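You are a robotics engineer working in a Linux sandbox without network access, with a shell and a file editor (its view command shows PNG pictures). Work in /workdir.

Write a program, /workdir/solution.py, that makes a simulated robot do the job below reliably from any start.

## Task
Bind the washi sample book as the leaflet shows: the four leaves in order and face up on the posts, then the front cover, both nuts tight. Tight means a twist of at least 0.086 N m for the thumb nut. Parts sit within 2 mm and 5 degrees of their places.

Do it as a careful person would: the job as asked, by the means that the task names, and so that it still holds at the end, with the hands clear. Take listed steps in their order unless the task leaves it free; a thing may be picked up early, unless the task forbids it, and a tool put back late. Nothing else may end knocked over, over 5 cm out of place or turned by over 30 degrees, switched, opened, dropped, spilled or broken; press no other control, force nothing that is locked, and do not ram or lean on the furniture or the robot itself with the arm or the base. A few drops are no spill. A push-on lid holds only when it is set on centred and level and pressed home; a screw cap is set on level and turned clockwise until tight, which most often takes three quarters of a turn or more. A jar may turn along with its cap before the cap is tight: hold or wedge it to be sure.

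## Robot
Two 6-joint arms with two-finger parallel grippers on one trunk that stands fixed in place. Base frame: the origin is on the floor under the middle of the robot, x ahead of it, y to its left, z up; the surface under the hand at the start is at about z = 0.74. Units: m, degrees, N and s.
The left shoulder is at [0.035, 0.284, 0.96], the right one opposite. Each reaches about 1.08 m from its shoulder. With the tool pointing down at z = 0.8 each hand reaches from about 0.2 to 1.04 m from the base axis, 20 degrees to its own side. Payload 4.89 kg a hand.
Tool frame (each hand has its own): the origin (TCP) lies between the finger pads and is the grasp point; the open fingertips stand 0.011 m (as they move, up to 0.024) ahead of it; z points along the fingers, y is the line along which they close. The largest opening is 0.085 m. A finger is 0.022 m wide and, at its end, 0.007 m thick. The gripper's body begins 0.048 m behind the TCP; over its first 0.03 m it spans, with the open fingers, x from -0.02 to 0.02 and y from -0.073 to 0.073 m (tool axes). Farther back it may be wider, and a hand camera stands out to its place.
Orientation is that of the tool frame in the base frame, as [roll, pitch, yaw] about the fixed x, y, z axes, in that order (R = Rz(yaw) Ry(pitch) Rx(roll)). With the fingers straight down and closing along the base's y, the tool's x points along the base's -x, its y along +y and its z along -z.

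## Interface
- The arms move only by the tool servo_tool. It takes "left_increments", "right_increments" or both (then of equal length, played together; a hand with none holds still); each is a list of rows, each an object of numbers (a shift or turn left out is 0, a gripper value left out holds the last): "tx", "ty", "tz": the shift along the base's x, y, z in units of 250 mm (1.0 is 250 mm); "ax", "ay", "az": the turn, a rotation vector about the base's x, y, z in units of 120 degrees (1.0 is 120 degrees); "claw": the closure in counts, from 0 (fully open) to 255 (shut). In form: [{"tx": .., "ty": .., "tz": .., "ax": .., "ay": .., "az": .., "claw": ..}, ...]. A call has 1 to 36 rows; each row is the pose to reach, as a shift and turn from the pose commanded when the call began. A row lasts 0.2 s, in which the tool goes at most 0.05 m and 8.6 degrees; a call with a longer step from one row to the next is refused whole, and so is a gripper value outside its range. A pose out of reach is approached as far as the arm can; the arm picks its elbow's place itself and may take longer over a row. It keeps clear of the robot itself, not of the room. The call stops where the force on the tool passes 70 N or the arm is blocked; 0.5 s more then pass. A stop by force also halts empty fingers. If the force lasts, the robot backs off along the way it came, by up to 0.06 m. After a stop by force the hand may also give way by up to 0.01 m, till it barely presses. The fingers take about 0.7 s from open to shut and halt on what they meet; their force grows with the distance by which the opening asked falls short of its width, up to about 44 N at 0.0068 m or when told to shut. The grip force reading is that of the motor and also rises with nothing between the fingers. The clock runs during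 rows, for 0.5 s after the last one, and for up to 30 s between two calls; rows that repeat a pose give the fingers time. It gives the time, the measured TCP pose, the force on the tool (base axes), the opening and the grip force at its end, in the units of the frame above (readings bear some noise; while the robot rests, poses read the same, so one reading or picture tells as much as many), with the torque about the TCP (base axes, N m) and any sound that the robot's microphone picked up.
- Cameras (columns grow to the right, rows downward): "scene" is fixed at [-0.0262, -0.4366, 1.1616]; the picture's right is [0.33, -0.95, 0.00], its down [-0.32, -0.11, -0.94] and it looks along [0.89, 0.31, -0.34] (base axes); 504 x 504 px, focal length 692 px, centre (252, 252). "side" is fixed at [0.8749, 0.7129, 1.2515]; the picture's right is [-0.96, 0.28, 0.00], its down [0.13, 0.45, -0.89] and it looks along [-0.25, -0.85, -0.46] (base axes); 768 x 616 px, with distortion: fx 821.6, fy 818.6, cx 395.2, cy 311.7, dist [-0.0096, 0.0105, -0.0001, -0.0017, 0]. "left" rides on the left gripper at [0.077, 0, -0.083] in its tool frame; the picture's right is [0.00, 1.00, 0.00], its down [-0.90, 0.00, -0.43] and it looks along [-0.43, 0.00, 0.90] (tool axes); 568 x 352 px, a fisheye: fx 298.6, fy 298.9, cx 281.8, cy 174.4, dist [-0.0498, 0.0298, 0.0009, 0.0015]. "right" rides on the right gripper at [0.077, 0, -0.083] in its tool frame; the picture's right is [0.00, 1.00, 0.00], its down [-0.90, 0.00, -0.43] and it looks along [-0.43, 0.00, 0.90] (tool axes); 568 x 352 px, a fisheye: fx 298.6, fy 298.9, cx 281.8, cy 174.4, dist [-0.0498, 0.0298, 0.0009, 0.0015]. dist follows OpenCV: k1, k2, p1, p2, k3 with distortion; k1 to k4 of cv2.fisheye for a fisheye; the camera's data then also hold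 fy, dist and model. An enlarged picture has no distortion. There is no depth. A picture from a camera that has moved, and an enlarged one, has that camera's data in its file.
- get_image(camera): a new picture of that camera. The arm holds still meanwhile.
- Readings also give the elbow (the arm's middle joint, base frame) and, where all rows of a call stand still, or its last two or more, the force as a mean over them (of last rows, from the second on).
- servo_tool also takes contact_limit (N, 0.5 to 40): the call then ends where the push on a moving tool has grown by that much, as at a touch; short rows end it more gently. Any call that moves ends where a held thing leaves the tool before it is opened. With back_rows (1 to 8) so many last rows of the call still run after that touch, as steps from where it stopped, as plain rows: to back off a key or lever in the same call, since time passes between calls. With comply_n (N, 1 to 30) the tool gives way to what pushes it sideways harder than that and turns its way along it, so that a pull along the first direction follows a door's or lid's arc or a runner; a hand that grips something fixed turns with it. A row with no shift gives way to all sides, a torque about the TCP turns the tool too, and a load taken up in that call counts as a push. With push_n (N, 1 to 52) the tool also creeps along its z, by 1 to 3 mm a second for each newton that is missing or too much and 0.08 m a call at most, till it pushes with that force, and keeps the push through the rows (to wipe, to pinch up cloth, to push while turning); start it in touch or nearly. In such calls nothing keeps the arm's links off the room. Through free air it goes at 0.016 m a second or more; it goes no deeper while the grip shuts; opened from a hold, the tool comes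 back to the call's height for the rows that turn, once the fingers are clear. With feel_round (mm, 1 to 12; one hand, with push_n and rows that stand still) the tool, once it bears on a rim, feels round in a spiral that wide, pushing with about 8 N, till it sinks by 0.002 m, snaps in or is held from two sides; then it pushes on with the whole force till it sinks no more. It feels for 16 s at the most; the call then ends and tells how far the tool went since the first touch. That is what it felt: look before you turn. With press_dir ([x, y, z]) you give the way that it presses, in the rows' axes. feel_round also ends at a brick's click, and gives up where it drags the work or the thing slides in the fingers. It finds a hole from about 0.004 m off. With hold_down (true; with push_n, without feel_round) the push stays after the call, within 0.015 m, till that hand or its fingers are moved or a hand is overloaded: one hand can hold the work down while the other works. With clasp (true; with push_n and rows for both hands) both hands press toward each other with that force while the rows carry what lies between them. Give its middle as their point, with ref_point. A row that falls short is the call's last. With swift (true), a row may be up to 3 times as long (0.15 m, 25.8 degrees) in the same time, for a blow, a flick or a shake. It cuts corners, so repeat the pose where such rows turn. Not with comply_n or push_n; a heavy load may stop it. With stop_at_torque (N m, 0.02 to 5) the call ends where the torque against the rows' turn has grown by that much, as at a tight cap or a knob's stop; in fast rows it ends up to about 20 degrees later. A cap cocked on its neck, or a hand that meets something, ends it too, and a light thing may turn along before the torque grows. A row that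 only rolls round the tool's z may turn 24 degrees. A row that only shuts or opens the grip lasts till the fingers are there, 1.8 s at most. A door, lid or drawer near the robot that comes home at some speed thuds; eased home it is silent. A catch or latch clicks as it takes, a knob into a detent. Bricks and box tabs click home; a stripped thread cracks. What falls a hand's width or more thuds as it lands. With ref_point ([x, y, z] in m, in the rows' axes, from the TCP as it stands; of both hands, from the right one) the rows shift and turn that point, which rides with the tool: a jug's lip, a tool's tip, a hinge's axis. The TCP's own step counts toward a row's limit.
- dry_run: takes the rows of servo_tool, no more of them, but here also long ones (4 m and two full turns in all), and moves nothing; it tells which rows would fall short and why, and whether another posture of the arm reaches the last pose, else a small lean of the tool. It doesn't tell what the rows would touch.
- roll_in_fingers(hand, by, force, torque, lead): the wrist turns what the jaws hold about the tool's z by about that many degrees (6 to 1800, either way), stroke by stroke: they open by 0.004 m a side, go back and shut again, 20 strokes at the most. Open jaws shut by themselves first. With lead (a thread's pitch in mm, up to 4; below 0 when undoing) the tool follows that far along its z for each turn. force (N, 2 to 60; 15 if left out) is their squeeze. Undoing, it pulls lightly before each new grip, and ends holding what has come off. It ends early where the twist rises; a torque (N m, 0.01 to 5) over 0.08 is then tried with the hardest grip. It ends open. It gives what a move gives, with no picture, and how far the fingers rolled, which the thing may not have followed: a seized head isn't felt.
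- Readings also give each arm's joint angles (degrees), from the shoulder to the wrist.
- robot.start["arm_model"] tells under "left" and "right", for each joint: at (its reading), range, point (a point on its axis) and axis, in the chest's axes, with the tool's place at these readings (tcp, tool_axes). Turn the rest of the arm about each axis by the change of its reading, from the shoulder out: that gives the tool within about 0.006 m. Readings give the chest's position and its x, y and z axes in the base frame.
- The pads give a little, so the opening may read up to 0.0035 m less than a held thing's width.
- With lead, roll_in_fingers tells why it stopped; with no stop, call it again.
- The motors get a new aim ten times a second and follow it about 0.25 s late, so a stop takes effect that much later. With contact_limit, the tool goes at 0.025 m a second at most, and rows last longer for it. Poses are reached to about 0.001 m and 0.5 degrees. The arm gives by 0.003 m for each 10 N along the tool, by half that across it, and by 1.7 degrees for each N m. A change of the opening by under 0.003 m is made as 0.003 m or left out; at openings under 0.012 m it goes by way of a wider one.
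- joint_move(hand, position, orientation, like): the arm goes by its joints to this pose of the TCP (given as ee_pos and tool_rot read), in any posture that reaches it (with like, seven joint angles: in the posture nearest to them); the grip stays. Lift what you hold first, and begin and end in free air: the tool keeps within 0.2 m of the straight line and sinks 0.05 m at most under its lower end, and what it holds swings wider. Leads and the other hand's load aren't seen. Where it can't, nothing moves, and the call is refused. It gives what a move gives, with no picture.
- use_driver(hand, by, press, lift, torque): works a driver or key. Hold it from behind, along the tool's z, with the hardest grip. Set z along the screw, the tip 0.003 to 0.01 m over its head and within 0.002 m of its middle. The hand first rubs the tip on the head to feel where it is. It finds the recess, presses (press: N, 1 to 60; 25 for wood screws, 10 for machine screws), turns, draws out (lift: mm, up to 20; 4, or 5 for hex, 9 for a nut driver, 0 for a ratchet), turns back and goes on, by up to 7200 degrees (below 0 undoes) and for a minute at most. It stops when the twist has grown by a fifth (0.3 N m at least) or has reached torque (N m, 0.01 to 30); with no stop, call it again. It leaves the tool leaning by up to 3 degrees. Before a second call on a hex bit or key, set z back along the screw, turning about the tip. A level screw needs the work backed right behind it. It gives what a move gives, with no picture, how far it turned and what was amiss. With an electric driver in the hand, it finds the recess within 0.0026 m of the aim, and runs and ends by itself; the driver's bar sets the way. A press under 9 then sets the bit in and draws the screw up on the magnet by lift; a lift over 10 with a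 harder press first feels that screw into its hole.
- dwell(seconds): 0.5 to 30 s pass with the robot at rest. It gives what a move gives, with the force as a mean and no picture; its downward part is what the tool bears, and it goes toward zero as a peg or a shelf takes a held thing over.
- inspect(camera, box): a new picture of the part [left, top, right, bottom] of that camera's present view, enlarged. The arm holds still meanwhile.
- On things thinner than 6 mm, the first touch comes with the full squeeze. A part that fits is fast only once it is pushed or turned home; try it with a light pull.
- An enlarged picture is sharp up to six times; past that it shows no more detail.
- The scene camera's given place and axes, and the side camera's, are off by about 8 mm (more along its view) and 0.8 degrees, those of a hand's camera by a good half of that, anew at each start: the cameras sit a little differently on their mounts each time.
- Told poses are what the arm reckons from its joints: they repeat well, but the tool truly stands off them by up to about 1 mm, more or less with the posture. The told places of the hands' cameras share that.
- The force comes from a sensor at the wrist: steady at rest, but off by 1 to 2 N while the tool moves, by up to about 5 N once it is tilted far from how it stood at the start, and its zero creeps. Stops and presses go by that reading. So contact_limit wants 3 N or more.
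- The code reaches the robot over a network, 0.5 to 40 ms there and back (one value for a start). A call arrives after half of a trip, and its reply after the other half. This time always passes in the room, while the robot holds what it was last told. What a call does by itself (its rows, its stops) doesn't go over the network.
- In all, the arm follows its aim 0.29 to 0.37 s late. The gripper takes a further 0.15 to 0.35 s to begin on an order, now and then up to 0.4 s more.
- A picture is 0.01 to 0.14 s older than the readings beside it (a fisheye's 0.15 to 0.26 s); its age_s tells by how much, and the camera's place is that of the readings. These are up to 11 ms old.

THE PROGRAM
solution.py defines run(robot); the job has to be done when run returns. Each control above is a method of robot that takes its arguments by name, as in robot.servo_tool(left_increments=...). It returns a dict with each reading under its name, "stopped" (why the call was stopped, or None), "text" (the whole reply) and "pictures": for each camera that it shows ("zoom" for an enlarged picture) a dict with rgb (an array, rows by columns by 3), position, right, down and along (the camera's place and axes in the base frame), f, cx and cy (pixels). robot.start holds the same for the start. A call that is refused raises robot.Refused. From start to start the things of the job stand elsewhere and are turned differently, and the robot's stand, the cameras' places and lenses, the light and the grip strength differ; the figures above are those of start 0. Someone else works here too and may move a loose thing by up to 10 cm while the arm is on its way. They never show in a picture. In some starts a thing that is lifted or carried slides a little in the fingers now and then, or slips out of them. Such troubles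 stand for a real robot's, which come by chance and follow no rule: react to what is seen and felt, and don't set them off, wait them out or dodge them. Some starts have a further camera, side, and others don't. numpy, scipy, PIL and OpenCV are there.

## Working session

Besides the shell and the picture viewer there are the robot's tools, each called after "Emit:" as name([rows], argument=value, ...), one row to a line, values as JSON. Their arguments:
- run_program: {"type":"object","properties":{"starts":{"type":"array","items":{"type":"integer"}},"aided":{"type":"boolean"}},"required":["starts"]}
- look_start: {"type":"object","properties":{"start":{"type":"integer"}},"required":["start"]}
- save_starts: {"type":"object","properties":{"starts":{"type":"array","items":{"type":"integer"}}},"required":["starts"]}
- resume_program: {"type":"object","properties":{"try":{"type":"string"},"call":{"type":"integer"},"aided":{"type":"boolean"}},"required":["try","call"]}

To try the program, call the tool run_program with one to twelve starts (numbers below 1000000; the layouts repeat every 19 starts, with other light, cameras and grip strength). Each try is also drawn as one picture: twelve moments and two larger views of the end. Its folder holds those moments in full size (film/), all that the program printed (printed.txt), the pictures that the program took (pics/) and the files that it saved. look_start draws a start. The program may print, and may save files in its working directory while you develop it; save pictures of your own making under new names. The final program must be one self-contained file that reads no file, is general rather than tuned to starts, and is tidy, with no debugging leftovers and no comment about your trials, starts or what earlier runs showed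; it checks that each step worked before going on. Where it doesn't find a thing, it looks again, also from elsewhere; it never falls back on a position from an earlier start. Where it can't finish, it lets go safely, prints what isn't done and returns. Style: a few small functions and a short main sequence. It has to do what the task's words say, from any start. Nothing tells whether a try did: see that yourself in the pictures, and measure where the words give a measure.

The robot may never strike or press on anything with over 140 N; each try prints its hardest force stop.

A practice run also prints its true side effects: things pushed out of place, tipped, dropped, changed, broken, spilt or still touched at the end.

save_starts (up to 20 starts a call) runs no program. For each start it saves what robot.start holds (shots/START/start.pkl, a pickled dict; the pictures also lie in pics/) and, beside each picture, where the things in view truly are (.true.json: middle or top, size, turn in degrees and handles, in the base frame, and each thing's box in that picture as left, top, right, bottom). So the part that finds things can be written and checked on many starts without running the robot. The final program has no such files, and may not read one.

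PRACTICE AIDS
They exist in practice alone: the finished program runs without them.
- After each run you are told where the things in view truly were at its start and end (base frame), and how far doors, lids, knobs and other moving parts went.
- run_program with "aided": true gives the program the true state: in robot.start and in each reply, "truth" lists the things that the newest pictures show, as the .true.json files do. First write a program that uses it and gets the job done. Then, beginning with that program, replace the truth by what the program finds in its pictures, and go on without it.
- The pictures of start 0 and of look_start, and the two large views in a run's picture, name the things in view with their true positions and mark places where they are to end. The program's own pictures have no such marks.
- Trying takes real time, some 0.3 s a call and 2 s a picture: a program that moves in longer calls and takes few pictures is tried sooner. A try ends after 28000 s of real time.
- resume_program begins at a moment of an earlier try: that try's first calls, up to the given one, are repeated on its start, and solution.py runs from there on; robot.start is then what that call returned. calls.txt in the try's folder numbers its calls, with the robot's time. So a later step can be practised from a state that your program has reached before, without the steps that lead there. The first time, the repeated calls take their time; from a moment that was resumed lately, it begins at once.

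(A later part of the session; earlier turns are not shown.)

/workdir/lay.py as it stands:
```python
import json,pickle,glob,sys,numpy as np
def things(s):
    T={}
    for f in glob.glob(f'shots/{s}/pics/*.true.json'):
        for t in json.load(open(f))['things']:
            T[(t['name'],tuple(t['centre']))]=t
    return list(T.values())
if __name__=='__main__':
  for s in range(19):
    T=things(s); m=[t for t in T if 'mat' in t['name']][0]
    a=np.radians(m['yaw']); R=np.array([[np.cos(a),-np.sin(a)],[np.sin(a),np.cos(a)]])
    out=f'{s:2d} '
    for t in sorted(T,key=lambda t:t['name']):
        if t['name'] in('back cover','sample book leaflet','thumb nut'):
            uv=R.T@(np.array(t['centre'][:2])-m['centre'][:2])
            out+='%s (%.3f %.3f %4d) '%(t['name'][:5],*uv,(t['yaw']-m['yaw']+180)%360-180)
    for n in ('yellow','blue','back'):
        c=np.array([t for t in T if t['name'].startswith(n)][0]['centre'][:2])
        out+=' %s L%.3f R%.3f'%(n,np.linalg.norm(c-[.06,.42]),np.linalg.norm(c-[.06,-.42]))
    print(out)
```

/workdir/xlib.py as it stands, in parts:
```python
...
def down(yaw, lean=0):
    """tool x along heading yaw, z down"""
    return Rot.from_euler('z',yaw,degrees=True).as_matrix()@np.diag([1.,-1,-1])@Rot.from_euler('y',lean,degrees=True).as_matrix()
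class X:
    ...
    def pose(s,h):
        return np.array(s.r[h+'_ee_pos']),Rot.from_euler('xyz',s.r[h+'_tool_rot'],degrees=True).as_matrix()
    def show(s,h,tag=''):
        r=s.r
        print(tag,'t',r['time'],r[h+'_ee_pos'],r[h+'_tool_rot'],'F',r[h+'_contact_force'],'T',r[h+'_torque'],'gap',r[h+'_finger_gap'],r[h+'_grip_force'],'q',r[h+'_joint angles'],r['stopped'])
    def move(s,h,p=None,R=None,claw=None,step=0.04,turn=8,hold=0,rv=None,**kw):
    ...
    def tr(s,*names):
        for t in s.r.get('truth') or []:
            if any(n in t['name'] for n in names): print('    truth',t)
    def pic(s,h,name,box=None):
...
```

View /workdir/v/m.png

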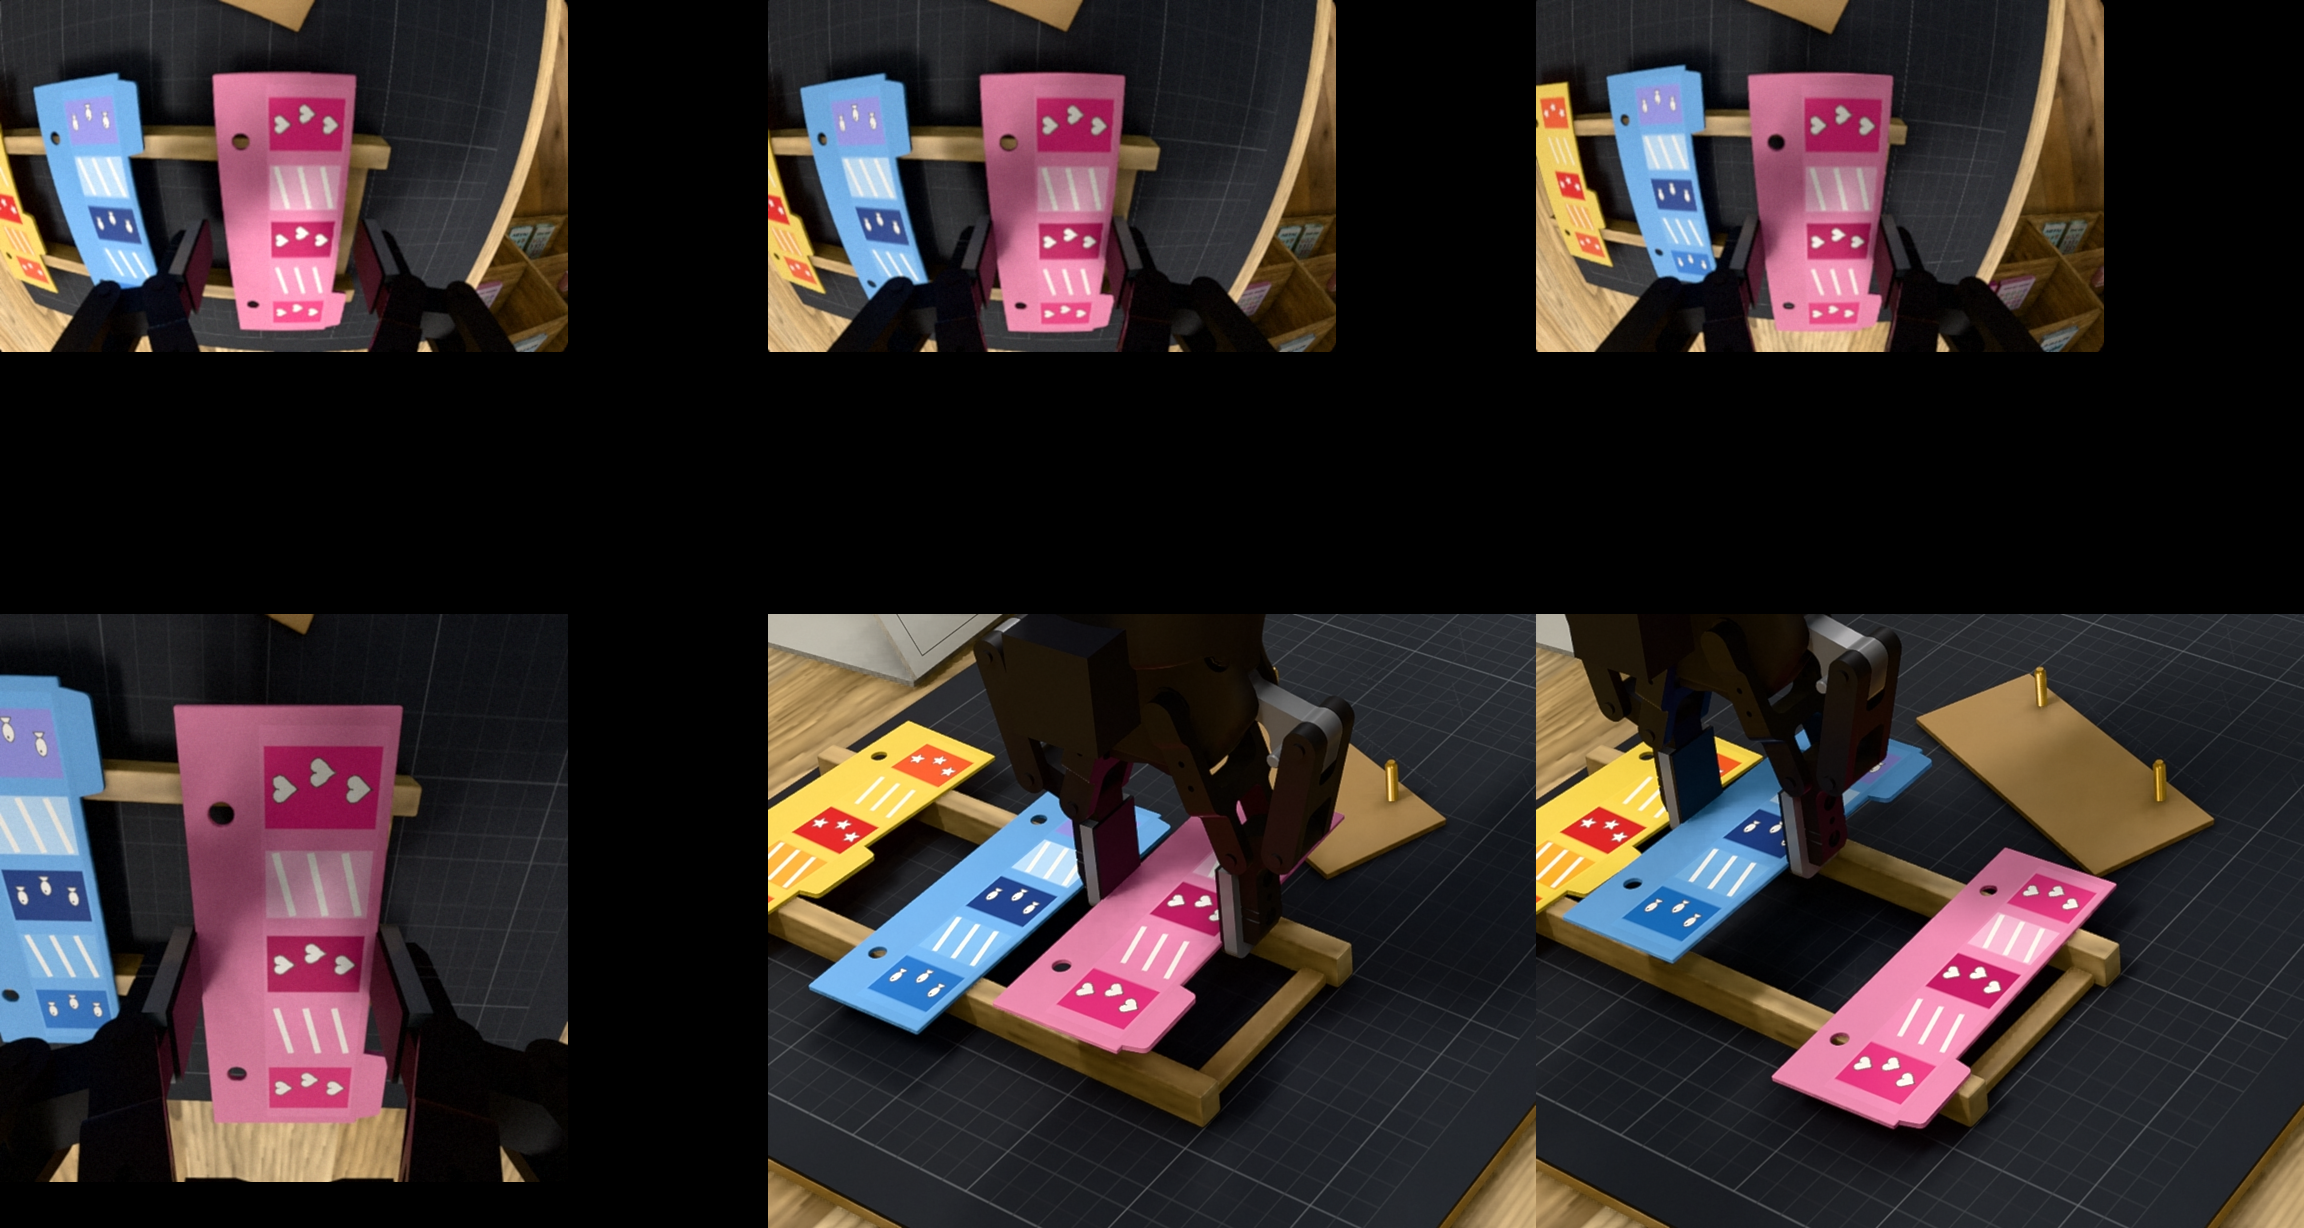

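```bash
cd /workdir; ls runs/004_start0/pics | head -8; grep -n "dict_keys" runs/003_start0/printed.txt | sed -n 2p | rev | cut -c1-80 | rev; cat > kin.py <<'E'
import numpy as np, pickle
from scipy.spatial.transform import Rotation as Rot
from lay import things
UP=np.array([0,0,1.])
def frame(p=(0,0,0),yaw=0,pitch=0,roll=0):
    T=np.eye(4); T[:3,:3]=Rot.from_euler('xyz',[roll,pitch,yaw],degrees=True).as_matrix(); T[:3,3]=p; return T
def posture(side,T):
    s=1 if side=='left' else -1
    base=np.array([0.06,0.42*s,0.96])
    w=T[:3,3]-0.2419*T[:3,2]-base
    b=np.arctan2(w[1],w[0])+s*np.arcsin(0.134/np.hypot(w[0],w[1]))
    n=np.array([-np.sin(b),np.cos(b),0])
    a5=np.cross(T[:3,2],n); a5/=np.linalg.norm(a5)
    w1=w-0.1*a5+s*0.134*n
    q6=np.degrees(np.arctan2(-(T[:3,1]@a5),-(T[:3,0]@a5)))
    return np.linalg.norm(w1),q6,w1+base,np.degrees(b)
if __name__=='__main__':
    for s in range(3):
        st=pickle.load(open(f'shots/{s}/start.pkl','rb'))
        for h in('left','right'):
            T=np.eye(4);T[:3,:3]=Rot.from_euler('xyz',st[h+'_tool_rot'],degrees=True).as_matrix();T[:3,3]=st[h+'_ee_pos']
            r=posture(h,T); e=st[h+'_joint angles'][3]
            print(h,r,st[h+'_joint angles'],np.sqrt(.425**2+.3922**2+2*.425*.3922*np.cos(np.radians(e))))
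    print(posture('left',frame((0.8859,0.0565,0.7784),-133.9,0,180)),np.sqrt(.425**2+.3922**2+2*.425*.3922*np.cos(np.radians(27))))
    for s in range(19):
        Tt={t['name'].split()[0]:t for t in things(s)}
        B=frame(Tt['back']['centre'],Tt['back']['yaw']); B[2,3]=0.765
        out=f'{s:2d}'
        for n in('blue','green','yellow','pink','front'):
            L=frame(Tt[n]['centre'],Tt[n]['yaw'])@frame((0,0.004*(n!='front'),0))
            opts=[]
            for h in('left','right'):
              for flip in(0,180):
                for lean in range(0,35,2):
                  off={'yellow':0.016,'green':-0.016}.get(n,0)
                  G=frame((off,0,0),0,lean)@frame((0,0,0.016),flip,0,180)
                  ps=[posture(h,X@G) for X in(L,frame((0,0,.04))@L,B@frame((0,.004,0)),frame((0,0,.04))@B@frame((0,.004,0)))]
                  if max(p[0] for p in ps)<0.808 and max(abs(p[1]) for p in ps)<165:
                    opts.append((lean,max(p[0] for p in ps),h,flip)); break
            o=min(opts) if opts else None
            out+='  %s %s'%(n,'NONE' if o is None else '%s lean%d r%.3f'%(o[2][0],o[0],o[1]))
        print(out)
E
python3 kin.py
```

```text
000_left.json
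000_left.png
000_right.json
000_right.png
000_scene.json
000_scene.png
000_side.json
000_side.png
left (np.float64(0.6014788830038937), np.float64(10.437413641028614), array([0.55020828, 0.32969888, 1.29662799]), np.float64(-10.4374291887689)) [10.4, 15.5, 0.0, 85.2, 100.8, 90.0, 10.4] 0.6019481062614069
right (np.float64(0.6130801241361137), np.float64(1.906722551559036), array([ 0.56276908, -0.43761615,  1.3104    ]), np.float64(-2.0067225515590374)) [-2.0, 15.8, 0.0, 82.8, 98.5, 90.0, -1.9] 0.6133744207849983
left (np.float64(0.579359244629329), np.float64(-6.713871586865145), array([0.56185403, 0.47818971, 1.24357297]), np.float64(6.613881719338939)) [-6.6, 18.1, 0.0, 89.8, 107.8, 90.0, -6.7] 0.5793181496054591
right (np.float64(0.5597887793910495), np.float64(0.9562645229078856), array([ 0.52205553, -0.42771242,  1.27592512]), np.float64(-0.9562659791134411)) [-0.9, 11.3, 0.0, 93.6, 105.0, 90.0, -1.0] 0.5599226415358758
left (np.float64(0.6279145236824969), np.float64(-3.174506615471189), array([0.61815523, 0.45095665, 1.2459739 ]), np.float64(3.174511440638417)) [-3.2, 25.0, 0.0, 79.7, 104.6, 90.0, -3.2] 0.6277365167435597
right (np.float64(0.49446055850898984), np.float64(-1.6704989145963398), array([ 0.3942116 , -0.40966927,  1.32426244]), np.float64(1.7704909893337515)) [1.8, -7.2, 0.0, 105.6, 98.3, 89.8, 1.7] 0.49476867261528285
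(np.float64(0.7946403676463752), np.float64(61.31550348808197), array([0.82457379, 0.21204773, 1.0203    ]), np.float64(-15.215503488081989)) 0.794657589763463
 0  blue l lean0 r0.799  green r lean0 r0.701  yellow r lean14 r0.801  pink l lean0 r0.718  front r lean0 r0.703
 1  blue l lean0 r0.733  green r lean0 r0.688  yellow l lean0 r0.806  pink l lean0 r0.654  front l lean0 r0.630
 2  blue l lean0 r0.709  green r lean0 r0.612  yellow l lean0 r0.786  pink l lean0 r0.627  front r lean0 r0.623
 3  blue l lean0 r0.802  green r lean0 r0.704  yellow r lean14 r0.802  pink l lean0 r0.740  front r lean0 r0.691
 4  blue l lean0 r0.771  green r lean0 r0.695  yellow l lean22 r0.806  pink l lean0 r0.692  front l lean0 r0.681
 5  blue l lean0 r0.730  green r lean0 r0.678  yellow l lean0 r0.805  pink l lean0 r0.650  front l lean0 r0.638
 6  blue l lean0 r0.737  green r lean0 r0.605  yellow r lean0 r0.798  pink l lean0 r0.679  front r lean0 r0.589
 7  blue l lean0 r0.711  green l lean0 r0.677  yellow l lean0 r0.781  pink l lean0 r0.636  front l lean0 r0.610
 8  blue l lean0 r0.717  green r lean0 r0.669  yellow l lean0 r0.791  pink l lean0 r0.636  front l lean0 r0.634
 9  blue l lean0 r0.698  green r lean0 r0.621  yellow l lean0 r0.776  pink l lean0 r0.622  front r lean0 r0.606
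10  blue l lean0 r0.706  green r lean0 r0.634  yellow l lean0 r0.782  pink l lean0 r0.638  front l lean0 r0.638
11  blue l lean0 r0.721  green r lean0 r0.588  yellow r lean0 r0.763  pink l lean0 r0.655  front r lean0 r0.583
12  blue l lean0 r0.802  green r lean0 r0.652  yellow r lean14 r0.802  pink l lean0 r0.728  front r lean0 r0.637
13  blue l lean0 r0.731  green r lean0 r0.590  yellow r lean0 r0.805  pink l lean0 r0.646  front r lean0 r0.579
14  blue l lean0 r0.754  green r lean0 r0.710  yellow l lean8 r0.808  pink l lean0 r0.677  front l lean0 r0.646
15  blue l lean0 r0.708  green r lean0 r0.645  yellow l lean0 r0.784  pink l lean0 r0.627  front r lean0 r0.629
16  blue l lean0 r0.737  green r lean0 r0.582  yellow r lean0 r0.798  pink l lean0 r0.667  front r lean0 r0.596
17  blue l lean0 r0.730  green r lean0 r0.703  yellow l lean0 r0.805  pink l lean0 r0.657  front l lean0 r0.657
18  blue l lean0 r0.755  green r lean0 r0.620  yellow r lean10 r0.801  pink l lean0 r0.672  front r lean0 r0.635bash: rev: command not found
bash: rev: command not found
```

```bash
cd /workdir; cat > e3.py <<'E'
def boxof(x,h,pts,pad=12):
    p,R=x.pose(h)
    M=np.array([[0,1,0],[-0.9026,0,-0.4305],[-0.4305,0,0.9026]]).T
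    q=((np.array(pts)-p)@R-[0.077,0,-0.083])@M
    r=np.hypot(q[:,0],q[:,1]); th=np.arctan2(r,q[:,2]); td=th*(1-0.0498*th**2+0.0298*th**4)
    u=q[:,:2]*(td/r)[:,None]*298.6+[281.8,174.4]
    lo=np.maximum(u.min(0)-pad,0); hi=np.minimum(u.max(0)+pad,[568,352])
    return [int(lo[0]),int(lo[1]),int(hi[0]),int(hi[1])]
def corners(t,z):
    a=np.radians(t['yaw']); e=np.array([np.cos(a),np.sin(a),0]); f=np.array([-np.sin(a),np.cos(a),0])
    c=np.array([*t['centre'][:2],z])
    return [c+e*i*t['size'][0]/2+f*j*t['size'][1]/2 for i in(-1,1) for j in(-1,1)]
def run(robot):
    x=X(robot)
    import json
    park={'left':[0.42,0.40,1.02],'right':[0.38,-0.40,1.02]}
    yaw={'left':180,'right':180}
    def go(h,p,y,lean=0):
        while abs(y-yaw[h])>150:
            yaw[h]+=150*np.sign(y-yaw[h]); x.move(h,None,down(yaw[h]))
        x.move(h,p,down(y,lean)); yaw[h]=y
    def wrap(y): return (y-60)%180+60+(0 if (y-60)%180>40 else 180)
    go('right',park['right'],180)
    for h,v in(('left',[0.70,0.12,1.02]),('right',[0.52,-0.08,1.02])):
        go(h,v,135); r=x.pic(h,h+'_survey')
        x.pic(h,h+'_surveyz',[0,0,568,352])
        T=dict(x.truth)
        b=T['back cover']; c=np.array(b['centre'])
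        for k,(y,z,lean,dx) in enumerate([(180,0.84,0,0),(90,0.80,0,0),(270,0.80,0,0),(180,0.80,0,0),(180,0.83,20,0),(180,0.83,-20,0),(180,0.86,0,0.05)]):
            R=down(y,lean)
            p=np.array([c[0],c[1],0.751])-R[:,2]*(z-0.751)-R[:,0]*0.02+R[:,1]*dx
            go(h,p,y,lean)
            x.pic(h,f'{h}_cal{k}',boxof(x,h,corners(b,0.751),20))
            x.tr('back')
        go(h,[c[0],c[1],0.79],180); x.move(h,claw=230,hold=2)
        x.move(h,[c[0],c[1],0.768],step=0.002,contact_limit=3); x.show(h,'touch')
        x.move(h,[c[0],c[1],0.83],claw=0)
        for n in (('blue sample leaf','pink sample leaf','yellow sample leaf') if h=='left' else ('green sample leaf','front cover')):
            t=x.truth[n]; c=np.array(t['centre']); y=wrap(t['yaw'])
            base=np.array([0.06,0.42 if h=='left' else -0.42]); d=c[:2]-base; r=np.linalg.norm(d)
            cc=base+d*min(1,0.9/r)
            go(h,[cc[0],cc[1],0.83],y)
            x.pic(h,n.split()[0],boxof(x,h,corners(t,0.764),20)); x.tr(n)
            if n.startswith('front') or n.startswith('pink'):
                x.pic(h,n.split()[0]+'_hole',boxof(x,h,[c+down(y)[:,0]*0.045+down(y)[:,1]*k for k in(-.03,.03)],20))
        if h=='right':
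            r=x.pic('scene','scene')
            for k,t in enumerate([t for t in robot.start['truth'] if t['name']=='thumb nut']):
                c=np.array(t['centre']); R=down(180)
                go(h,c-R[:,0]*0.065+[0,0,0.05],180)
                x.pic(h,f'nut{k}',boxof(x,h,corners(t,0.759),25)); x.tr('nut')
                go(h,c+[0,0,0.05],180)
                x.pic(h,f'nut{k}o',boxof(x,h,corners(t,0.759),25))
        go(h,np.r_[x.cmd[h][0][:2],0.9],yaw[h])
        go(h,park[h],180)
E
cat xlib.py e3.py > solution.py
```

```text
(no output)
```

Emit:
run_program(starts=[0,1,2,6,7,10], aided=true)

```text
start 0: the program ran to its end; ended at 82 s after 70 calls; force stops 0; side effects: none; picture: runs/005_start0/film.png
truly, at the start (base frame, m): back cover middle [0.761, -0.013, 0.758], turned 112.0 degrees; blue sample leaf middle [0.883, 0.059, 0.763], turned -134.0 degrees; green sample leaf middle [0.633, -0.3, 0.763], turned -139.0 degrees; yellow sample leaf middle [0.946, -0.005, 0.763], turned -138.0 degrees; pink sample leaf middle [0.821, 0.124, 0.763], turned -133.0 degrees; front cover middle [0.573, -0.239, 0.763], turned -134.0 degrees; thumb nut middle [0.543, -0.143, 0.753], turned -136.0 degrees; thumb nut middle [0.496, -0.188, 0.753], turned -136.0 degrees; sample book leaflet middle [0.846, -0.359, 0.873], turned -131.0 degrees; short leaf rest middle [0.604, -0.271, 0.755], turned -136.0 degrees; black work mat middle [0.704, -0.064, 0.744], turned -136.0 degrees; long leaf rest middle [0.886, 0.056, 0.755], turned -136.0 degrees
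truly, at the end (base frame, m): back cover middle [0.761, -0.013, 0.758], turned 112.0 degrees; blue sample leaf middle [0.883, 0.059, 0.763], turned -134.0 degrees; green sample leaf middle [0.633, -0.3, 0.763], turned -139.0 degrees; yellow sample leaf middle [0.946, -0.005, 0.763], turned -138.0 degrees; pink sample leaf middle [0.821, 0.124, 0.763], turned -133.0 degrees; front cover middle [0.573, -0.239, 0.763], turned -134.0 degrees; thumb nut middle [0.543, -0.143, 0.753], turned -136.0 degrees; thumb nut middle [0.496, -0.188, 0.753], turned -136.0 degrees; short leaf rest middle [0.604, -0.271, 0.755], turned -136.0 degrees
foot_top_z': [0.762, 0.764]}
    truth {'name': 'yellow sample leaf', 'centre': [0.946, -0.005, 0.763], 'size': [0.14, 0.058, 0.002], 'yaw': -138.0, 'tilt': 0, 'foot_top_z': [0.762, 0.764]}
    truth {'name': 'back cover', 'centre': [0.761, -0.013, 0.758], 'size': [0.14, 0.058, 0.021], 'yaw': 112.0, 'tilt': 0, 'foot_top_z': [0.748, 0.769]}
    truth {'name': 'back cover', 'centre': [0.761, -0.013, 0.758], 'size': [0.14, 0.058, 0.021], 'yaw': 112.0, 'tilt': 0, 'foot_top_z': [0.748, 0.769]}
    truth {'name': 'back cover', 'centre': [0.761, -0.013, 0.758], 'size': [0.14, 0.058, 0.021], 'yaw': 112.0, 'tilt': 0, 'foot_top_z': [0.748, 0.769]}
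    truth {'name': 'back cover', 'centre': [0.761, -0.013, 0.758], 'size': [0.14, 0.058, 0.021], 'yaw': 112.0, 'tilt': 0, 'foot_top_z': [0.748, 0.769]}
    truth {'name': 'back cover', 'centre': [0.761, -0.013, 0.758], 'size': [0.14, 0.058, 0.021], 'yaw': 112.0, 'tilt': 0, 'foot_top_z': [0.748, 0.769]}
    truth {'name': 'back cover', 'centre': [0.761, -0.013, 0.758], 'size': [0.14, 0.058, 0.021], 'yaw': 112.0, 'tilt': 0, 'foot_top_z': [0.748, 0.769]}
    truth {'name': 'back cover', 'centre': [0.761, -0.013, 0.758], 'size': [0.14, 0.058, 0.021], 'yaw': 112.0, 'tilt': 0, 'foot_top_z': [0.748, 0.769]}
touch t 67.9 [0.758, -0.0136, 0.7756] [179.9, 1.9, -179.9] F [0.7, 0.3, 1.5] T [-0.04, 0.08, -0.02] gap 0.0088 0.1 q [20.8, 54.7, 0.0, 64.4, 120.9, 90.5, 20.7] stopped in row 10 (right hand): the force on the tool changed by as much as was asked; the commanded pose now lies on the row's line, as far along as the tool got
    truth {'name': 'green sample leaf', 'centre': [0.633, -0.3, 0.763], 'size': [0.14, 0.058, 0.002], 'yaw': -139.0, 'tilt': 0, 'foot_top_z': [0.762, 0.764]}
    truth {'name': 'front cover', 'centre': [0.573, -0.239, 0.763], 'size': [0.14, 0.05, 0.003], 'yaw': -134.0, 'tilt': 0, 'foot_top_z': [0.762, 0.765]}
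    truth {'name': 'thumb nut', 'centre': [0.543, -0.143, 0.753], 'size': [0.018, 0.018, 0.011], 'yaw': -136.0, 'tilt': 0, 'foot_top_z': [0.748, 0.759]}
    truth {'name': 'thumb nut', 'centre': [0.496, -0.188, 0.753], 'size': [0.018, 0.018, 0.011], 'yaw': -136.0, 'tilt': 0, 'foot_top_z': [0.748, 0.759]}
    truth {'name': 'thumb nut', 'centre': [0.543, -0.143, 0.753], 'size': [0.018, 0.018, 0.011], 'yaw': -136.0, 'tilt': 0, 'foot_top_z': [0.748, 0.759]}
    truth {'name': 'thumb nut', 'centre': [0.496, -0.188, 0.753], 'size': [0.018, 0.018, 0.011], 'yaw': -136.0, 'tilt': 0, 'foot_top_z': [0.748, 0.759]}

start 1: the program ran to its end; ended at 82 s after 70 calls; force stops 0; side effects: none; picture: runs/005_start1/film.png
truly, at the start (base frame, m): back cover middle [0.682, 0.044, 0.758], turned -109.0 degrees; blue sample leaf middle [0.857, 0.178, 0.763], turned -133.0 degrees; green sample leaf middle [0.612, -0.186, 0.763], turned -138.0 degrees; yellow sample leaf middle [0.92, 0.114, 0.763], turned -137.0 degrees; pink sample leaf middle [0.793, 0.241, 0.763], turned -132.0 degrees; front cover middle [0.552, -0.125, 0.763], turned -133.0 degrees; thumb nut middle [0.502, -0.029, 0.753], turned -131.0 degrees; thumb nut middle [0.459, -0.086, 0.753], turned -31.0 degrees; sample book leaflet middle [0.832, -0.239, 0.873], turned -135.0 degrees; short leaf rest middle [0.583, -0.157, 0.755], turned -135.0 degrees; long leaf rest middle [0.86, 0.175, 0.755], turned -135.0 degrees; black work mat middle [0.679, 0.051, 0.744], turned -135.0 degrees
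truly, at the end (base frame, m): back cover middle [0.682, 0.044, 0.758], turned -109.0 degrees; blue sample leaf middle [0.857, 0.178, 0.763], turned -133.0 degrees; green sample leaf middle [0.612, -0.186, 0.763], turned -138.0 degrees; yellow sample leaf middle [0.92, 0.114, 0.763], turned -137.0 degrees; pink sample leaf middle [0.793, 0.241, 0.763], turned -132.0 degrees; front cover middle [0.552, -0.125, 0.763], turned -133.0 degrees; thumb nut middle [0.502, -0.029, 0.753], turned -131.0 degrees; thumb nut middle [0.459, -0.086, 0.753], turned -31.0 degrees; short leaf rest middle [0.583, -0.157, 0.755], turned -135.0 degrees
'foot_top_z': [0.762, 0.764]}
    truth {'name': 'yellow sample leaf', 'centre': [0.92, 0.114, 0.763], 'size': [0.14, 0.058, 0.002], 'yaw': -137.0, 'tilt': 0, 'foot_top_z': [0.762, 0.764]}
    truth {'name': 'back cover', 'centre': [0.682, 0.044, 0.758], 'size': [0.14, 0.058, 0.021], 'yaw': -109.0, 'tilt': 0, 'foot_top_z': [0.748, 0.769]}
    truth {'name': 'back cover', 'centre': [0.682, 0.044, 0.758], 'size': [0.14, 0.058, 0.021], 'yaw': -109.0, 'tilt': 0, 'foot_top_z': [0.748, 0.769]}
    truth {'name': 'back cover', 'centre': [0.682, 0.044, 0.758], 'size': [0.14, 0.058, 0.021], 'yaw': -109.0, 'tilt': 0, 'foot_top_z': [0.748, 0.769]}
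    truth {'name': 'back cover', 'centre': [0.682, 0.044, 0.758], 'size': [0.14, 0.058, 0.021], 'yaw': -109.0, 'tilt': 0, 'foot_top_z': [0.748, 0.769]}
    truth {'name': 'back cover', 'centre': [0.682, 0.044, 0.758], 'size': [0.14, 0.058, 0.021], 'yaw': -109.0, 'tilt': 0, 'foot_top_z': [0.748, 0.769]}
    truth {'name': 'back cover', 'centre': [0.682, 0.044, 0.758], 'size': [0.14, 0.058, 0.021], 'yaw': -109.0, 'tilt': 0, 'foot_top_z': [0.748, 0.769]}
    truth {'name': 'back cover', 'centre': [0.682, 0.044, 0.758], 'size': [0.14, 0.058, 0.021], 'yaw': -109.0, 'tilt': 0, 'foot_top_z': [0.748, 0.769]}
touch t 67.7 [0.6819, 0.0443, 0.7757] [180.0, 0.1, -179.7] F [-0.3, 0.2, 1.4] T [-0.04, -0.06, 0.02] gap 0.0084 0.0 q [26.8, 51.3, 0.0, 70.7, 122.1, 90.0, 26.6] stopped in row 11 (right hand): the force on the tool changed by as much as was asked; the commanded pose now lies on the row's line, as far along as the tool got
    truth {'name': 'green sample leaf', 'centre': [0.612, -0.186, 0.763], 'size': [0.14, 0.058, 0.002], 'yaw': -138.0, 'tilt': 0, 'foot_top_z': [0.762, 0.764]}
    truth {'name': 'front cover', 'centre': [0.552, -0.125, 0.763], 'size': [0.14, 0.05, 0.003], 'yaw': -133.0, 'tilt': 0, 'foot_top_z': [0.762, 0.765]}
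    truth {'name': 'thumb nut', 'centre': [0.502, -0.029, 0.753], 'size': [0.018, 0.018, 0.011], 'yaw': -131.0, 'tilt': 0, 'foot_top_z': [0.748, 0.759]}
    truth {'name': 'thumb nut', 'centre': [0.459, -0.086, 0.753], 'size': [0.018, 0.018, 0.011], 'yaw': -31.0, 'tilt': 0, 'foot_top_z': [0.748, 0.759]}
    truth {'name': 'thumb nut', 'centre': [0.502, -0.029, 0.753], 'size': [0.018, 0.018, 0.011], 'yaw': -131.0, 'tilt': 0, 'foot_top_z': [0.748, 0.759]}
    truth {'name': 'thumb nut', 'centre': [0.459, -0.086, 0.753], 'size': [0.018, 0.018, 0.011], 'yaw': -31.0, 'tilt': 0, 'foot_top_z': [0.748, 0.759]}

start 2: the program ran to its end; ended at 82 s after 70 calls; force stops 0; side effects: none; picture: runs/005_start2/film.png
truly, at the start (base frame, m): back cover middle [0.646, 0.006, 0.758], turned -7.0 degrees; blue sample leaf middle [0.814, 0.126, 0.763], turned -133.0 degrees; green sample leaf middle [0.57, -0.238, 0.763], turned -138.0 degrees; yellow sample leaf middle [0.878, 0.063, 0.763], turned -137.0 degrees; pink sample leaf middle [0.75, 0.19, 0.763], turned -132.0 degrees; front cover middle [0.509, -0.177, 0.763], turned -133.0 degrees; thumb nut middle [0.478, -0.065, 0.753], turned 26.0 degrees; thumb nut middle [0.448, -0.105, 0.753], turned 162.0 degrees; long leaf rest middle [0.817, 0.124, 0.755], turned -135.0 degrees; short leaf rest middle [0.541, -0.209, 0.755], turned -135.0 degrees; black work mat middle [0.636, 0.0, 0.744], turned -135.0 degrees; sample book leaflet middle [0.841, -0.241, 0.873], turned -138.0 degrees
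truly, at the end (base frame, m): back cover middle [0.646, 0.006, 0.758], turned -7.0 degrees; blue sample leaf middle [0.814, 0.126, 0.763], turned -133.0 degrees; green sample leaf middle [0.57, -0.238, 0.763], turned -138.0 degrees; yellow sample leaf middle [0.878, 0.063, 0.763], turned -137.0 degrees; pink sample leaf middle [0.75, 0.19, 0.763], turned -132.0 degrees; front cover middle [0.509, -0.177, 0.763], turned -133.0 degrees; thumb nut middle [0.478, -0.065, 0.753], turned 26.0 degrees; thumb nut middle [0.448, -0.105, 0.753], turned 162.0 degrees; short leaf rest middle [0.541, -0.209, 0.755], turned -135.0 degrees
-132.0, 'tilt': 0, 'foot_top_z': [0.762, 0.764]}
    truth {'name': 'yellow sample leaf', 'centre': [0.878, 0.063, 0.763], 'size': [0.14, 0.058, 0.002], 'yaw': -137.0, 'tilt': 0, 'foot_top_z': [0.762, 0.764]}
    truth {'name': 'back cover', 'centre': [0.646, 0.006, 0.758], 'size': [0.14, 0.058, 0.021], 'yaw': -7.0, 'tilt': 0, 'foot_top_z': [0.748, 0.769]}
    truth {'name': 'back cover', 'centre': [0.646, 0.006, 0.758], 'size': [0.14, 0.058, 0.021], 'yaw': -7.0, 'tilt': 0, 'foot_top_z': [0.748, 0.769]}
    truth {'name': 'back cover', 'centre': [0.646, 0.006, 0.758], 'size': [0.14, 0.058, 0.021], 'yaw': -7.0, 'tilt': 0, 'foot_top_z': [0.748, 0.769]}
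    truth {'name': 'back cover', 'centre': [0.646, 0.006, 0.758], 'size': [0.14, 0.058, 0.021], 'yaw': -7.0, 'tilt': 0, 'foot_top_z': [0.748, 0.769]}
    truth {'name': 'back cover', 'centre': [0.646, 0.006, 0.758], 'size': [0.14, 0.058, 0.021], 'yaw': -7.0, 'tilt': 0, 'foot_top_z': [0.748, 0.769]}
    truth {'name': 'back cover', 'centre': [0.646, 0.006, 0.758], 'size': [0.14, 0.058, 0.021], 'yaw': -7.0, 'tilt': 0, 'foot_top_z': [0.748, 0.769]}
    truth {'name': 'back cover', 'centre': [0.646, 0.006, 0.758], 'size': [0.14, 0.058, 0.021], 'yaw': -7.0, 'tilt': 0, 'foot_top_z': [0.748, 0.769]}
touch t 67.7 [0.6465, 0.0067, 0.7748] [179.9, 0.0, 179.9] F [-0.9, 0.3, 1.6] T [-0.04, -0.14, 0.02] gap 0.0081 0.0 q [25.3, 45.5, 0.0, 82.4, 127.9, 89.9, 25.5] stopped in row 11 (right hand): the force on the tool changed by as much as was asked; the commanded pose now lies on the row's line, as far along as the tool got
    truth {'name': 'green sample leaf', 'centre': [0.57, -0.238, 0.763], 'size': [0.14, 0.058, 0.002], 'yaw': -138.0, 'tilt': 0, 'foot_top_z': [0.762, 0.764]}
    truth {'name': 'front cover', 'centre': [0.509, -0.177, 0.763], 'size': [0.14, 0.05, 0.003], 'yaw': -133.0, 'tilt': 0, 'foot_top_z': [0.762, 0.765]}
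    truth {'name': 'thumb nut', 'centre': [0.478, -0.065, 0.753], 'size': [0.018, 0.018, 0.011], 'yaw': 26.0, 'tilt': 0, 'foot_top_z': [0.748, 0.759]}
    truth {'name': 'thumb nut', 'centre': [0.448, -0.105, 0.753], 'size': [0.018, 0.018, 0.011], 'yaw': 162.0, 'tilt': 0, 'foot_top_z': [0.748, 0.759]}
    truth {'name': 'thumb nut', 'centre': [0.478, -0.065, 0.753], 'size': [0.018, 0.018, 0.011], 'yaw': 26.0, 'tilt': 0, 'foot_top_z': [0.748, 0.759]}
    truth {'name': 'thumb nut', 'centre': [0.448, -0.105, 0.753], 'size': [0.018, 0.018, 0.011], 'yaw': 162.0, 'tilt': 0, 'foot_top_z': [0.748, 0.759]}

start 6: the program ran to its end; ended at 81 s after 70 calls; force stops 0; side effects: none; picture: runs/005_start6/film.png
truly, at the start (base frame, m): back cover middle [0.661, -0.075, 0.758], turned -154.0 degrees; blue sample leaf middle [0.814, 0.056, 0.763], turned -133.0 degrees; green sample leaf middle [0.57, -0.308, 0.763], turned -138.0 degrees; yellow sample leaf middle [0.878, -0.008, 0.763], turned -137.0 degrees; pink sample leaf middle [0.75, 0.119, 0.763], turned -132.0 degrees; front cover middle [0.509, -0.248, 0.763], turned -133.0 degrees; thumb nut middle [0.46, -0.154, 0.753], turned -83.0 degrees; thumb nut middle [0.431, -0.198, 0.753], turned -135.0 degrees; sample book leaflet middle [0.836, -0.287, 0.873], turned -135.0 degrees; short leaf rest middle [0.541, -0.279, 0.755], turned -135.0 degrees; black work mat middle [0.636, -0.071, 0.744], turned -135.0 degrees; long leaf rest middle [0.817, 0.053, 0.755], turned -135.0 degrees
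truly, at the end (base frame, m): back cover middle [0.661, -0.075, 0.758], turned -154.0 degrees; blue sample leaf middle [0.814, 0.056, 0.763], turned -133.0 degrees; green sample leaf middle [0.57, -0.308, 0.763], turned -138.0 degrees; yellow sample leaf middle [0.878, -0.008, 0.763], turned -137.0 degrees; pink sample leaf middle [0.75, 0.119, 0.763], turned -132.0 degrees; front cover middle [0.509, -0.248, 0.763], turned -133.0 degrees; thumb nut middle [0.46, -0.154, 0.753], turned -83.0 degrees; thumb nut middle [0.431, -0.198, 0.753], turned -135.0 degrees; short leaf rest middle [0.541, -0.279, 0.755], turned -135.0 degrees
_top_z': [0.762, 0.764]}
    truth {'name': 'yellow sample leaf', 'centre': [0.878, -0.008, 0.763], 'size': [0.14, 0.058, 0.002], 'yaw': -137.0, 'tilt': 0, 'foot_top_z': [0.762, 0.764]}
    truth {'name': 'back cover', 'centre': [0.661, -0.075, 0.758], 'size': [0.14, 0.058, 0.021], 'yaw': -154.0, 'tilt': 0, 'foot_top_z': [0.748, 0.769]}
    truth {'name': 'back cover', 'centre': [0.661, -0.075, 0.758], 'size': [0.14, 0.058, 0.021], 'yaw': -154.0, 'tilt': 0, 'foot_top_z': [0.748, 0.769]}
    truth {'name': 'back cover', 'centre': [0.661, -0.075, 0.758], 'size': [0.14, 0.058, 0.021], 'yaw': -154.0, 'tilt': 0, 'foot_top_z': [0.748, 0.769]}
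    truth {'name': 'back cover', 'centre': [0.661, -0.075, 0.758], 'size': [0.14, 0.058, 0.021], 'yaw': -154.0, 'tilt': 0, 'foot_top_z': [0.748, 0.769]}
    truth {'name': 'back cover', 'centre': [0.661, -0.075, 0.758], 'size': [0.14, 0.058, 0.021], 'yaw': -154.0, 'tilt': 0, 'foot_top_z': [0.748, 0.769]}
    truth {'name': 'back cover', 'centre': [0.661, -0.075, 0.758], 'size': [0.14, 0.058, 0.021], 'yaw': -154.0, 'tilt': 0, 'foot_top_z': [0.748, 0.769]}
    truth {'name': 'back cover', 'centre': [0.661, -0.075, 0.758], 'size': [0.14, 0.058, 0.021], 'yaw': -154.0, 'tilt': 0, 'foot_top_z': [0.748, 0.769]}
touch t 67.9 [0.6604, -0.0741, 0.7752] [179.9, 0.2, -179.7] F [1.1, -0.3, 1.2] T [0.04, 0.11, 0.01] gap 0.0085 0.0 q [18.8, 42.0, 0.0, 89.3, 131.6, 89.9, 18.5] stopped in row 10 (right hand): the force on the tool changed by as much as was asked; the commanded pose now lies on the row's line, as far along as the tool got
    truth {'name': 'green sample leaf', 'centre': [0.57, -0.308, 0.763], 'size': [0.14, 0.058, 0.002], 'yaw': -138.0, 'tilt': 0, 'foot_top_z': [0.762, 0.764]}
    truth {'name': 'front cover', 'centre': [0.509, -0.248, 0.763], 'size': [0.14, 0.05, 0.003], 'yaw': -133.0, 'tilt': 0, 'foot_top_z': [0.762, 0.765]}
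    truth {'name': 'thumb nut', 'centre': [0.46, -0.154, 0.753], 'size': [0.018, 0.018, 0.011], 'yaw': -83.0, 'tilt': 0, 'foot_top_z': [0.748, 0.759]}
    truth {'name': 'thumb nut', 'centre': [0.431, -0.198, 0.753], 'size': [0.018, 0.018, 0.011], 'yaw': -135.0, 'tilt': 0, 'foot_top_z': [0.748, 0.759]}
    truth {'name': 'thumb nut', 'centre': [0.46, -0.154, 0.753], 'size': [0.018, 0.018, 0.011], 'yaw': -83.0, 'tilt': 0, 'foot_top_z': [0.748, 0.759]}
    truth {'name': 'thumb nut', 'centre': [0.431, -0.198, 0.753], 'size': [0.018, 0.018, 0.011], 'yaw': -135.0, 'tilt': 0, 'foot_top_z': [0.748, 0.759]}

start 7: the program ran to its end; ended at 82 s after 70 calls; force stops 0; side effects: none; picture: runs/005_start7/film.png
truly, at the start (base frame, m): back cover middle [0.711, 0.125, 0.758], turned 145.0 degrees; blue sample leaf middle [0.849, 0.232, 0.763], turned -133.0 degrees; green sample leaf middle [0.605, -0.132, 0.763], turned -138.0 degrees; yellow sample leaf middle [0.913, 0.169, 0.763], turned -137.0 degrees; pink sample leaf middle [0.786, 0.296, 0.763], turned -132.0 degrees; front cover middle [0.544, -0.071, 0.763], turned -133.0 degrees; thumb nut middle [0.513, 0.025, 0.753], turned -135.0 degrees; thumb nut middle [0.45, -0.028, 0.753], turned 45.0 degrees; short leaf rest middle [0.576, -0.103, 0.755], turned -135.0 degrees; sample book leaflet middle [0.829, -0.174, 0.873], turned -139.0 degrees; black work mat middle [0.672, 0.106, 0.744], turned -135.0 degrees; long leaf rest middle [0.852, 0.23, 0.755], turned -135.0 degrees
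truly, at the end (base frame, m): back cover middle [0.711, 0.125, 0.758], turned 145.0 degrees; blue sample leaf middle [0.849, 0.232, 0.763], turned -133.0 degrees; green sample leaf middle [0.605, -0.132, 0.763], turned -138.0 degrees; yellow sample leaf middle [0.913, 0.169, 0.763], turned -137.0 degrees; pink sample leaf middle [0.786, 0.296, 0.763], turned -132.0 degrees; front cover middle [0.544, -0.071, 0.763], turned -133.0 degrees; thumb nut middle [0.513, 0.025, 0.753], turned -135.0 degrees; thumb nut middle [0.45, -0.028, 0.753], turned 45.0 degrees; short leaf rest middle [0.576, -0.103, 0.755], turned -135.0 degrees
, 'tilt': 0, 'foot_top_z': [0.762, 0.764]}
    truth {'name': 'yellow sample leaf', 'centre': [0.913, 0.169, 0.763], 'size': [0.14, 0.058, 0.002], 'yaw': -137.0, 'tilt': 0, 'foot_top_z': [0.762, 0.764]}
    truth {'name': 'back cover', 'centre': [0.711, 0.125, 0.758], 'size': [0.14, 0.058, 0.021], 'yaw': 145.0, 'tilt': 0, 'foot_top_z': [0.748, 0.769]}
    truth {'name': 'back cover', 'centre': [0.711, 0.125, 0.758], 'size': [0.14, 0.058, 0.021], 'yaw': 145.0, 'tilt': 0, 'foot_top_z': [0.748, 0.769]}
    truth {'name': 'back cover', 'centre': [0.711, 0.125, 0.758], 'size': [0.14, 0.058, 0.021], 'yaw': 145.0, 'tilt': 0, 'foot_top_z': [0.748, 0.769]}
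    truth {'name': 'back cover', 'centre': [0.711, 0.125, 0.758], 'size': [0.14, 0.058, 0.021], 'yaw': 145.0, 'tilt': 0, 'foot_top_z': [0.748, 0.769]}
    truth {'name': 'back cover', 'centre': [0.711, 0.125, 0.758], 'size': [0.14, 0.058, 0.021], 'yaw': 145.0, 'tilt': 0, 'foot_top_z': [0.748, 0.769]}
    truth {'name': 'back cover', 'centre': [0.711, 0.125, 0.758], 'size': [0.14, 0.058, 0.021], 'yaw': 145.0, 'tilt': 0, 'foot_top_z': [0.748, 0.769]}
    truth {'name': 'back cover', 'centre': [0.711, 0.125, 0.758], 'size': [0.14, 0.058, 0.021], 'yaw': 145.0, 'tilt': 0, 'foot_top_z': [0.748, 0.769]}
touch t 68.2 [0.6999, 0.1246, 0.7775] [179.8, 7.4, 180.0] F [-0.6, 0.4, 1.2] T [-0.06, -0.07, -0.01] gap 0.0076 0.1 q [32.3, 57.5, 0.0, 60.1, 124.0, 93.8, 32.1] stopped in row 5 (right hand): the force on the tool changed by as much as was asked; the commanded pose now lies on the row's line, as far along as the tool got
    truth {'name': 'green sample leaf', 'centre': [0.605, -0.132, 0.763], 'size': [0.14, 0.058, 0.002], 'yaw': -138.0, 'tilt': 0, 'foot_top_z': [0.762, 0.764]}
    truth {'name': 'front cover', 'centre': [0.544, -0.071, 0.763], 'size': [0.14, 0.05, 0.003], 'yaw': -133.0, 'tilt': 0, 'foot_top_z': [0.762, 0.765]}
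    truth {'name': 'thumb nut', 'centre': [0.513, 0.025, 0.753], 'size': [0.018, 0.018, 0.011], 'yaw': -135.0, 'tilt': 0, 'foot_top_z': [0.748, 0.759]}
    truth {'name': 'thumb nut', 'centre': [0.45, -0.028, 0.753], 'size': [0.018, 0.018, 0.011], 'yaw': 45.0, 'tilt': 0, 'foot_top_z': [0.748, 0.759]}
    truth {'name': 'thumb nut', 'centre': [0.513, 0.025, 0.753], 'size': [0.018, 0.018, 0.011], 'yaw': -135.0, 'tilt': 0, 'foot_top_z': [0.748, 0.759]}
    truth {'name': 'thumb nut', 'centre': [0.45, -0.028, 0.753], 'size': [0.018, 0.018, 0.011], 'yaw': 45.0, 'tilt': 0, 'foot_top_z': [0.748, 0.759]}

start 10: the program ran to its end; ended at 81 s after 70 calls; force stops 0; side effects: none; picture: runs/005_start10/film.png
truly, at the start (base frame, m): back cover middle [0.678, 0.005, 0.758], turned 7.0 degrees; blue sample leaf middle [0.819, 0.149, 0.763], turned -133.0 degrees; green sample leaf middle [0.578, -0.217, 0.763], turned -138.0 degrees; yellow sample leaf middle [0.884, 0.086, 0.763], turned -137.0 degrees; pink sample leaf middle [0.755, 0.212, 0.763], turned -132.0 degrees; front cover middle [0.517, -0.157, 0.763], turned -133.0 degrees; thumb nut middle [0.484, -0.061, 0.753], turned -135.0 degrees; thumb nut middle [0.439, -0.108, 0.753], turned -135.0 degrees; long leaf rest middle [0.822, 0.146, 0.755], turned -135.0 degrees; sample book leaflet middle [0.761, -0.279, 0.873], turned -136.0 degrees; black work mat middle [0.643, 0.021, 0.744], turned -135.0 degrees; short leaf rest middle [0.549, -0.188, 0.755], turned -135.0 degrees
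truly, at the end (base frame, m): back cover middle [0.678, 0.005, 0.758], turned 7.0 degrees; blue sample leaf middle [0.819, 0.149, 0.763], turned -133.0 degrees; green sample leaf middle [0.578, -0.217, 0.763], turned -138.0 degrees; yellow sample leaf middle [0.884, 0.086, 0.763], turned -137.0 degrees; pink sample leaf middle [0.755, 0.212, 0.763], turned -132.0 degrees; front cover middle [0.517, -0.157, 0.763], turned -133.0 degrees; thumb nut middle [0.484, -0.061, 0.753], turned -135.0 degrees; thumb nut middle [0.439, -0.108, 0.753], turned -135.0 degrees; short leaf rest middle [0.549, -0.188, 0.755], turned -135.0 degrees; sample book leaflet middle [0.761, -0.279, 0.873], turned -136.0 degrees
: -132.0, 'tilt': 0, 'foot_top_z': [0.762, 0.764]}
    truth {'name': 'yellow sample leaf', 'centre': [0.884, 0.086, 0.763], 'size': [0.14, 0.058, 0.002], 'yaw': -137.0, 'tilt': 0, 'foot_top_z': [0.762, 0.764]}
    truth {'name': 'back cover', 'centre': [0.678, 0.005, 0.758], 'size': [0.14, 0.058, 0.021], 'yaw': 7.0, 'tilt': 0, 'foot_top_z': [0.748, 0.769]}
    truth {'name': 'back cover', 'centre': [0.678, 0.005, 0.758], 'size': [0.14, 0.058, 0.021], 'yaw': 7.0, 'tilt': 0, 'foot_top_z': [0.748, 0.769]}
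    truth {'name': 'back cover', 'centre': [0.678, 0.005, 0.758], 'size': [0.14, 0.058, 0.021], 'yaw': 7.0, 'tilt': 0, 'foot_top_z': [0.748, 0.769]}
    truth {'name': 'back cover', 'centre': [0.678, 0.005, 0.758], 'size': [0.14, 0.058, 0.021], 'yaw': 7.0, 'tilt': 0, 'foot_top_z': [0.748, 0.769]}
    truth {'name': 'back cover', 'centre': [0.678, 0.005, 0.758], 'size': [0.14, 0.058, 0.021], 'yaw': 7.0, 'tilt': 0, 'foot_top_z': [0.748, 0.769]}
    truth {'name': 'back cover', 'centre': [0.678, 0.005, 0.758], 'size': [0.14, 0.058, 0.021], 'yaw': 7.0, 'tilt': 0, 'foot_top_z': [0.748, 0.769]}
    truth {'name': 'back cover', 'centre': [0.678, 0.005, 0.758], 'size': [0.14, 0.058, 0.021], 'yaw': 7.0, 'tilt': 0, 'foot_top_z': [0.748, 0.769]}
touch t 66.8 [0.678, 0.0051, 0.7749] [179.9, 0.1, -179.8] F [0.0, -0.2, 1.7] T [0.04, 0.0, -0.01] gap 0.0084 0.0 q [24.2, 48.3, 0.0, 76.9, 125.4, 90.0, 24.1] stopped in row 10 (right hand): the force on the tool changed by as much as was asked; the commanded pose now lies on the row's line, as far along as the tool got
    truth {'name': 'green sample leaf', 'centre': [0.578, -0.217, 0.763], 'size': [0.14, 0.058, 0.002], 'yaw': -138.0, 'tilt': 0, 'foot_top_z': [0.762, 0.764]}
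    truth {'name': 'front cover', 'centre': [0.517, -0.157, 0.763], 'size': [0.14, 0.05, 0.003], 'yaw': -133.0, 'tilt': 0, 'foot_top_z': [0.762, 0.765]}
    truth {'name': 'thumb nut', 'centre': [0.484, -0.061, 0.753], 'size': [0.018, 0.018, 0.011], 'yaw': -135.0, 'tilt': 0, 'foot_top_z': [0.748, 0.759]}
    truth {'name': 'thumb nut', 'centre': [0.439, -0.108, 0.753], 'size': [0.018, 0.018, 0.011], 'yaw': -135.0, 'tilt': 0, 'foot_top_z': [0.748, 0.759]}
    truth {'name': 'thumb nut', 'centre': [0.484, -0.061, 0.753], 'size': [0.018, 0.018, 0.011], 'yaw': -135.0, 'tilt': 0, 'foot_top_z': [0.748, 0.759]}
    truth {'name': 'thumb nut', 'centre': [0.439, -0.108, 0.753], 'size': [0.018, 0.018, 0.011], 'yaw': -135.0, 'tilt': 0, 'foot_top_z': [0.748, 0.759]}
```

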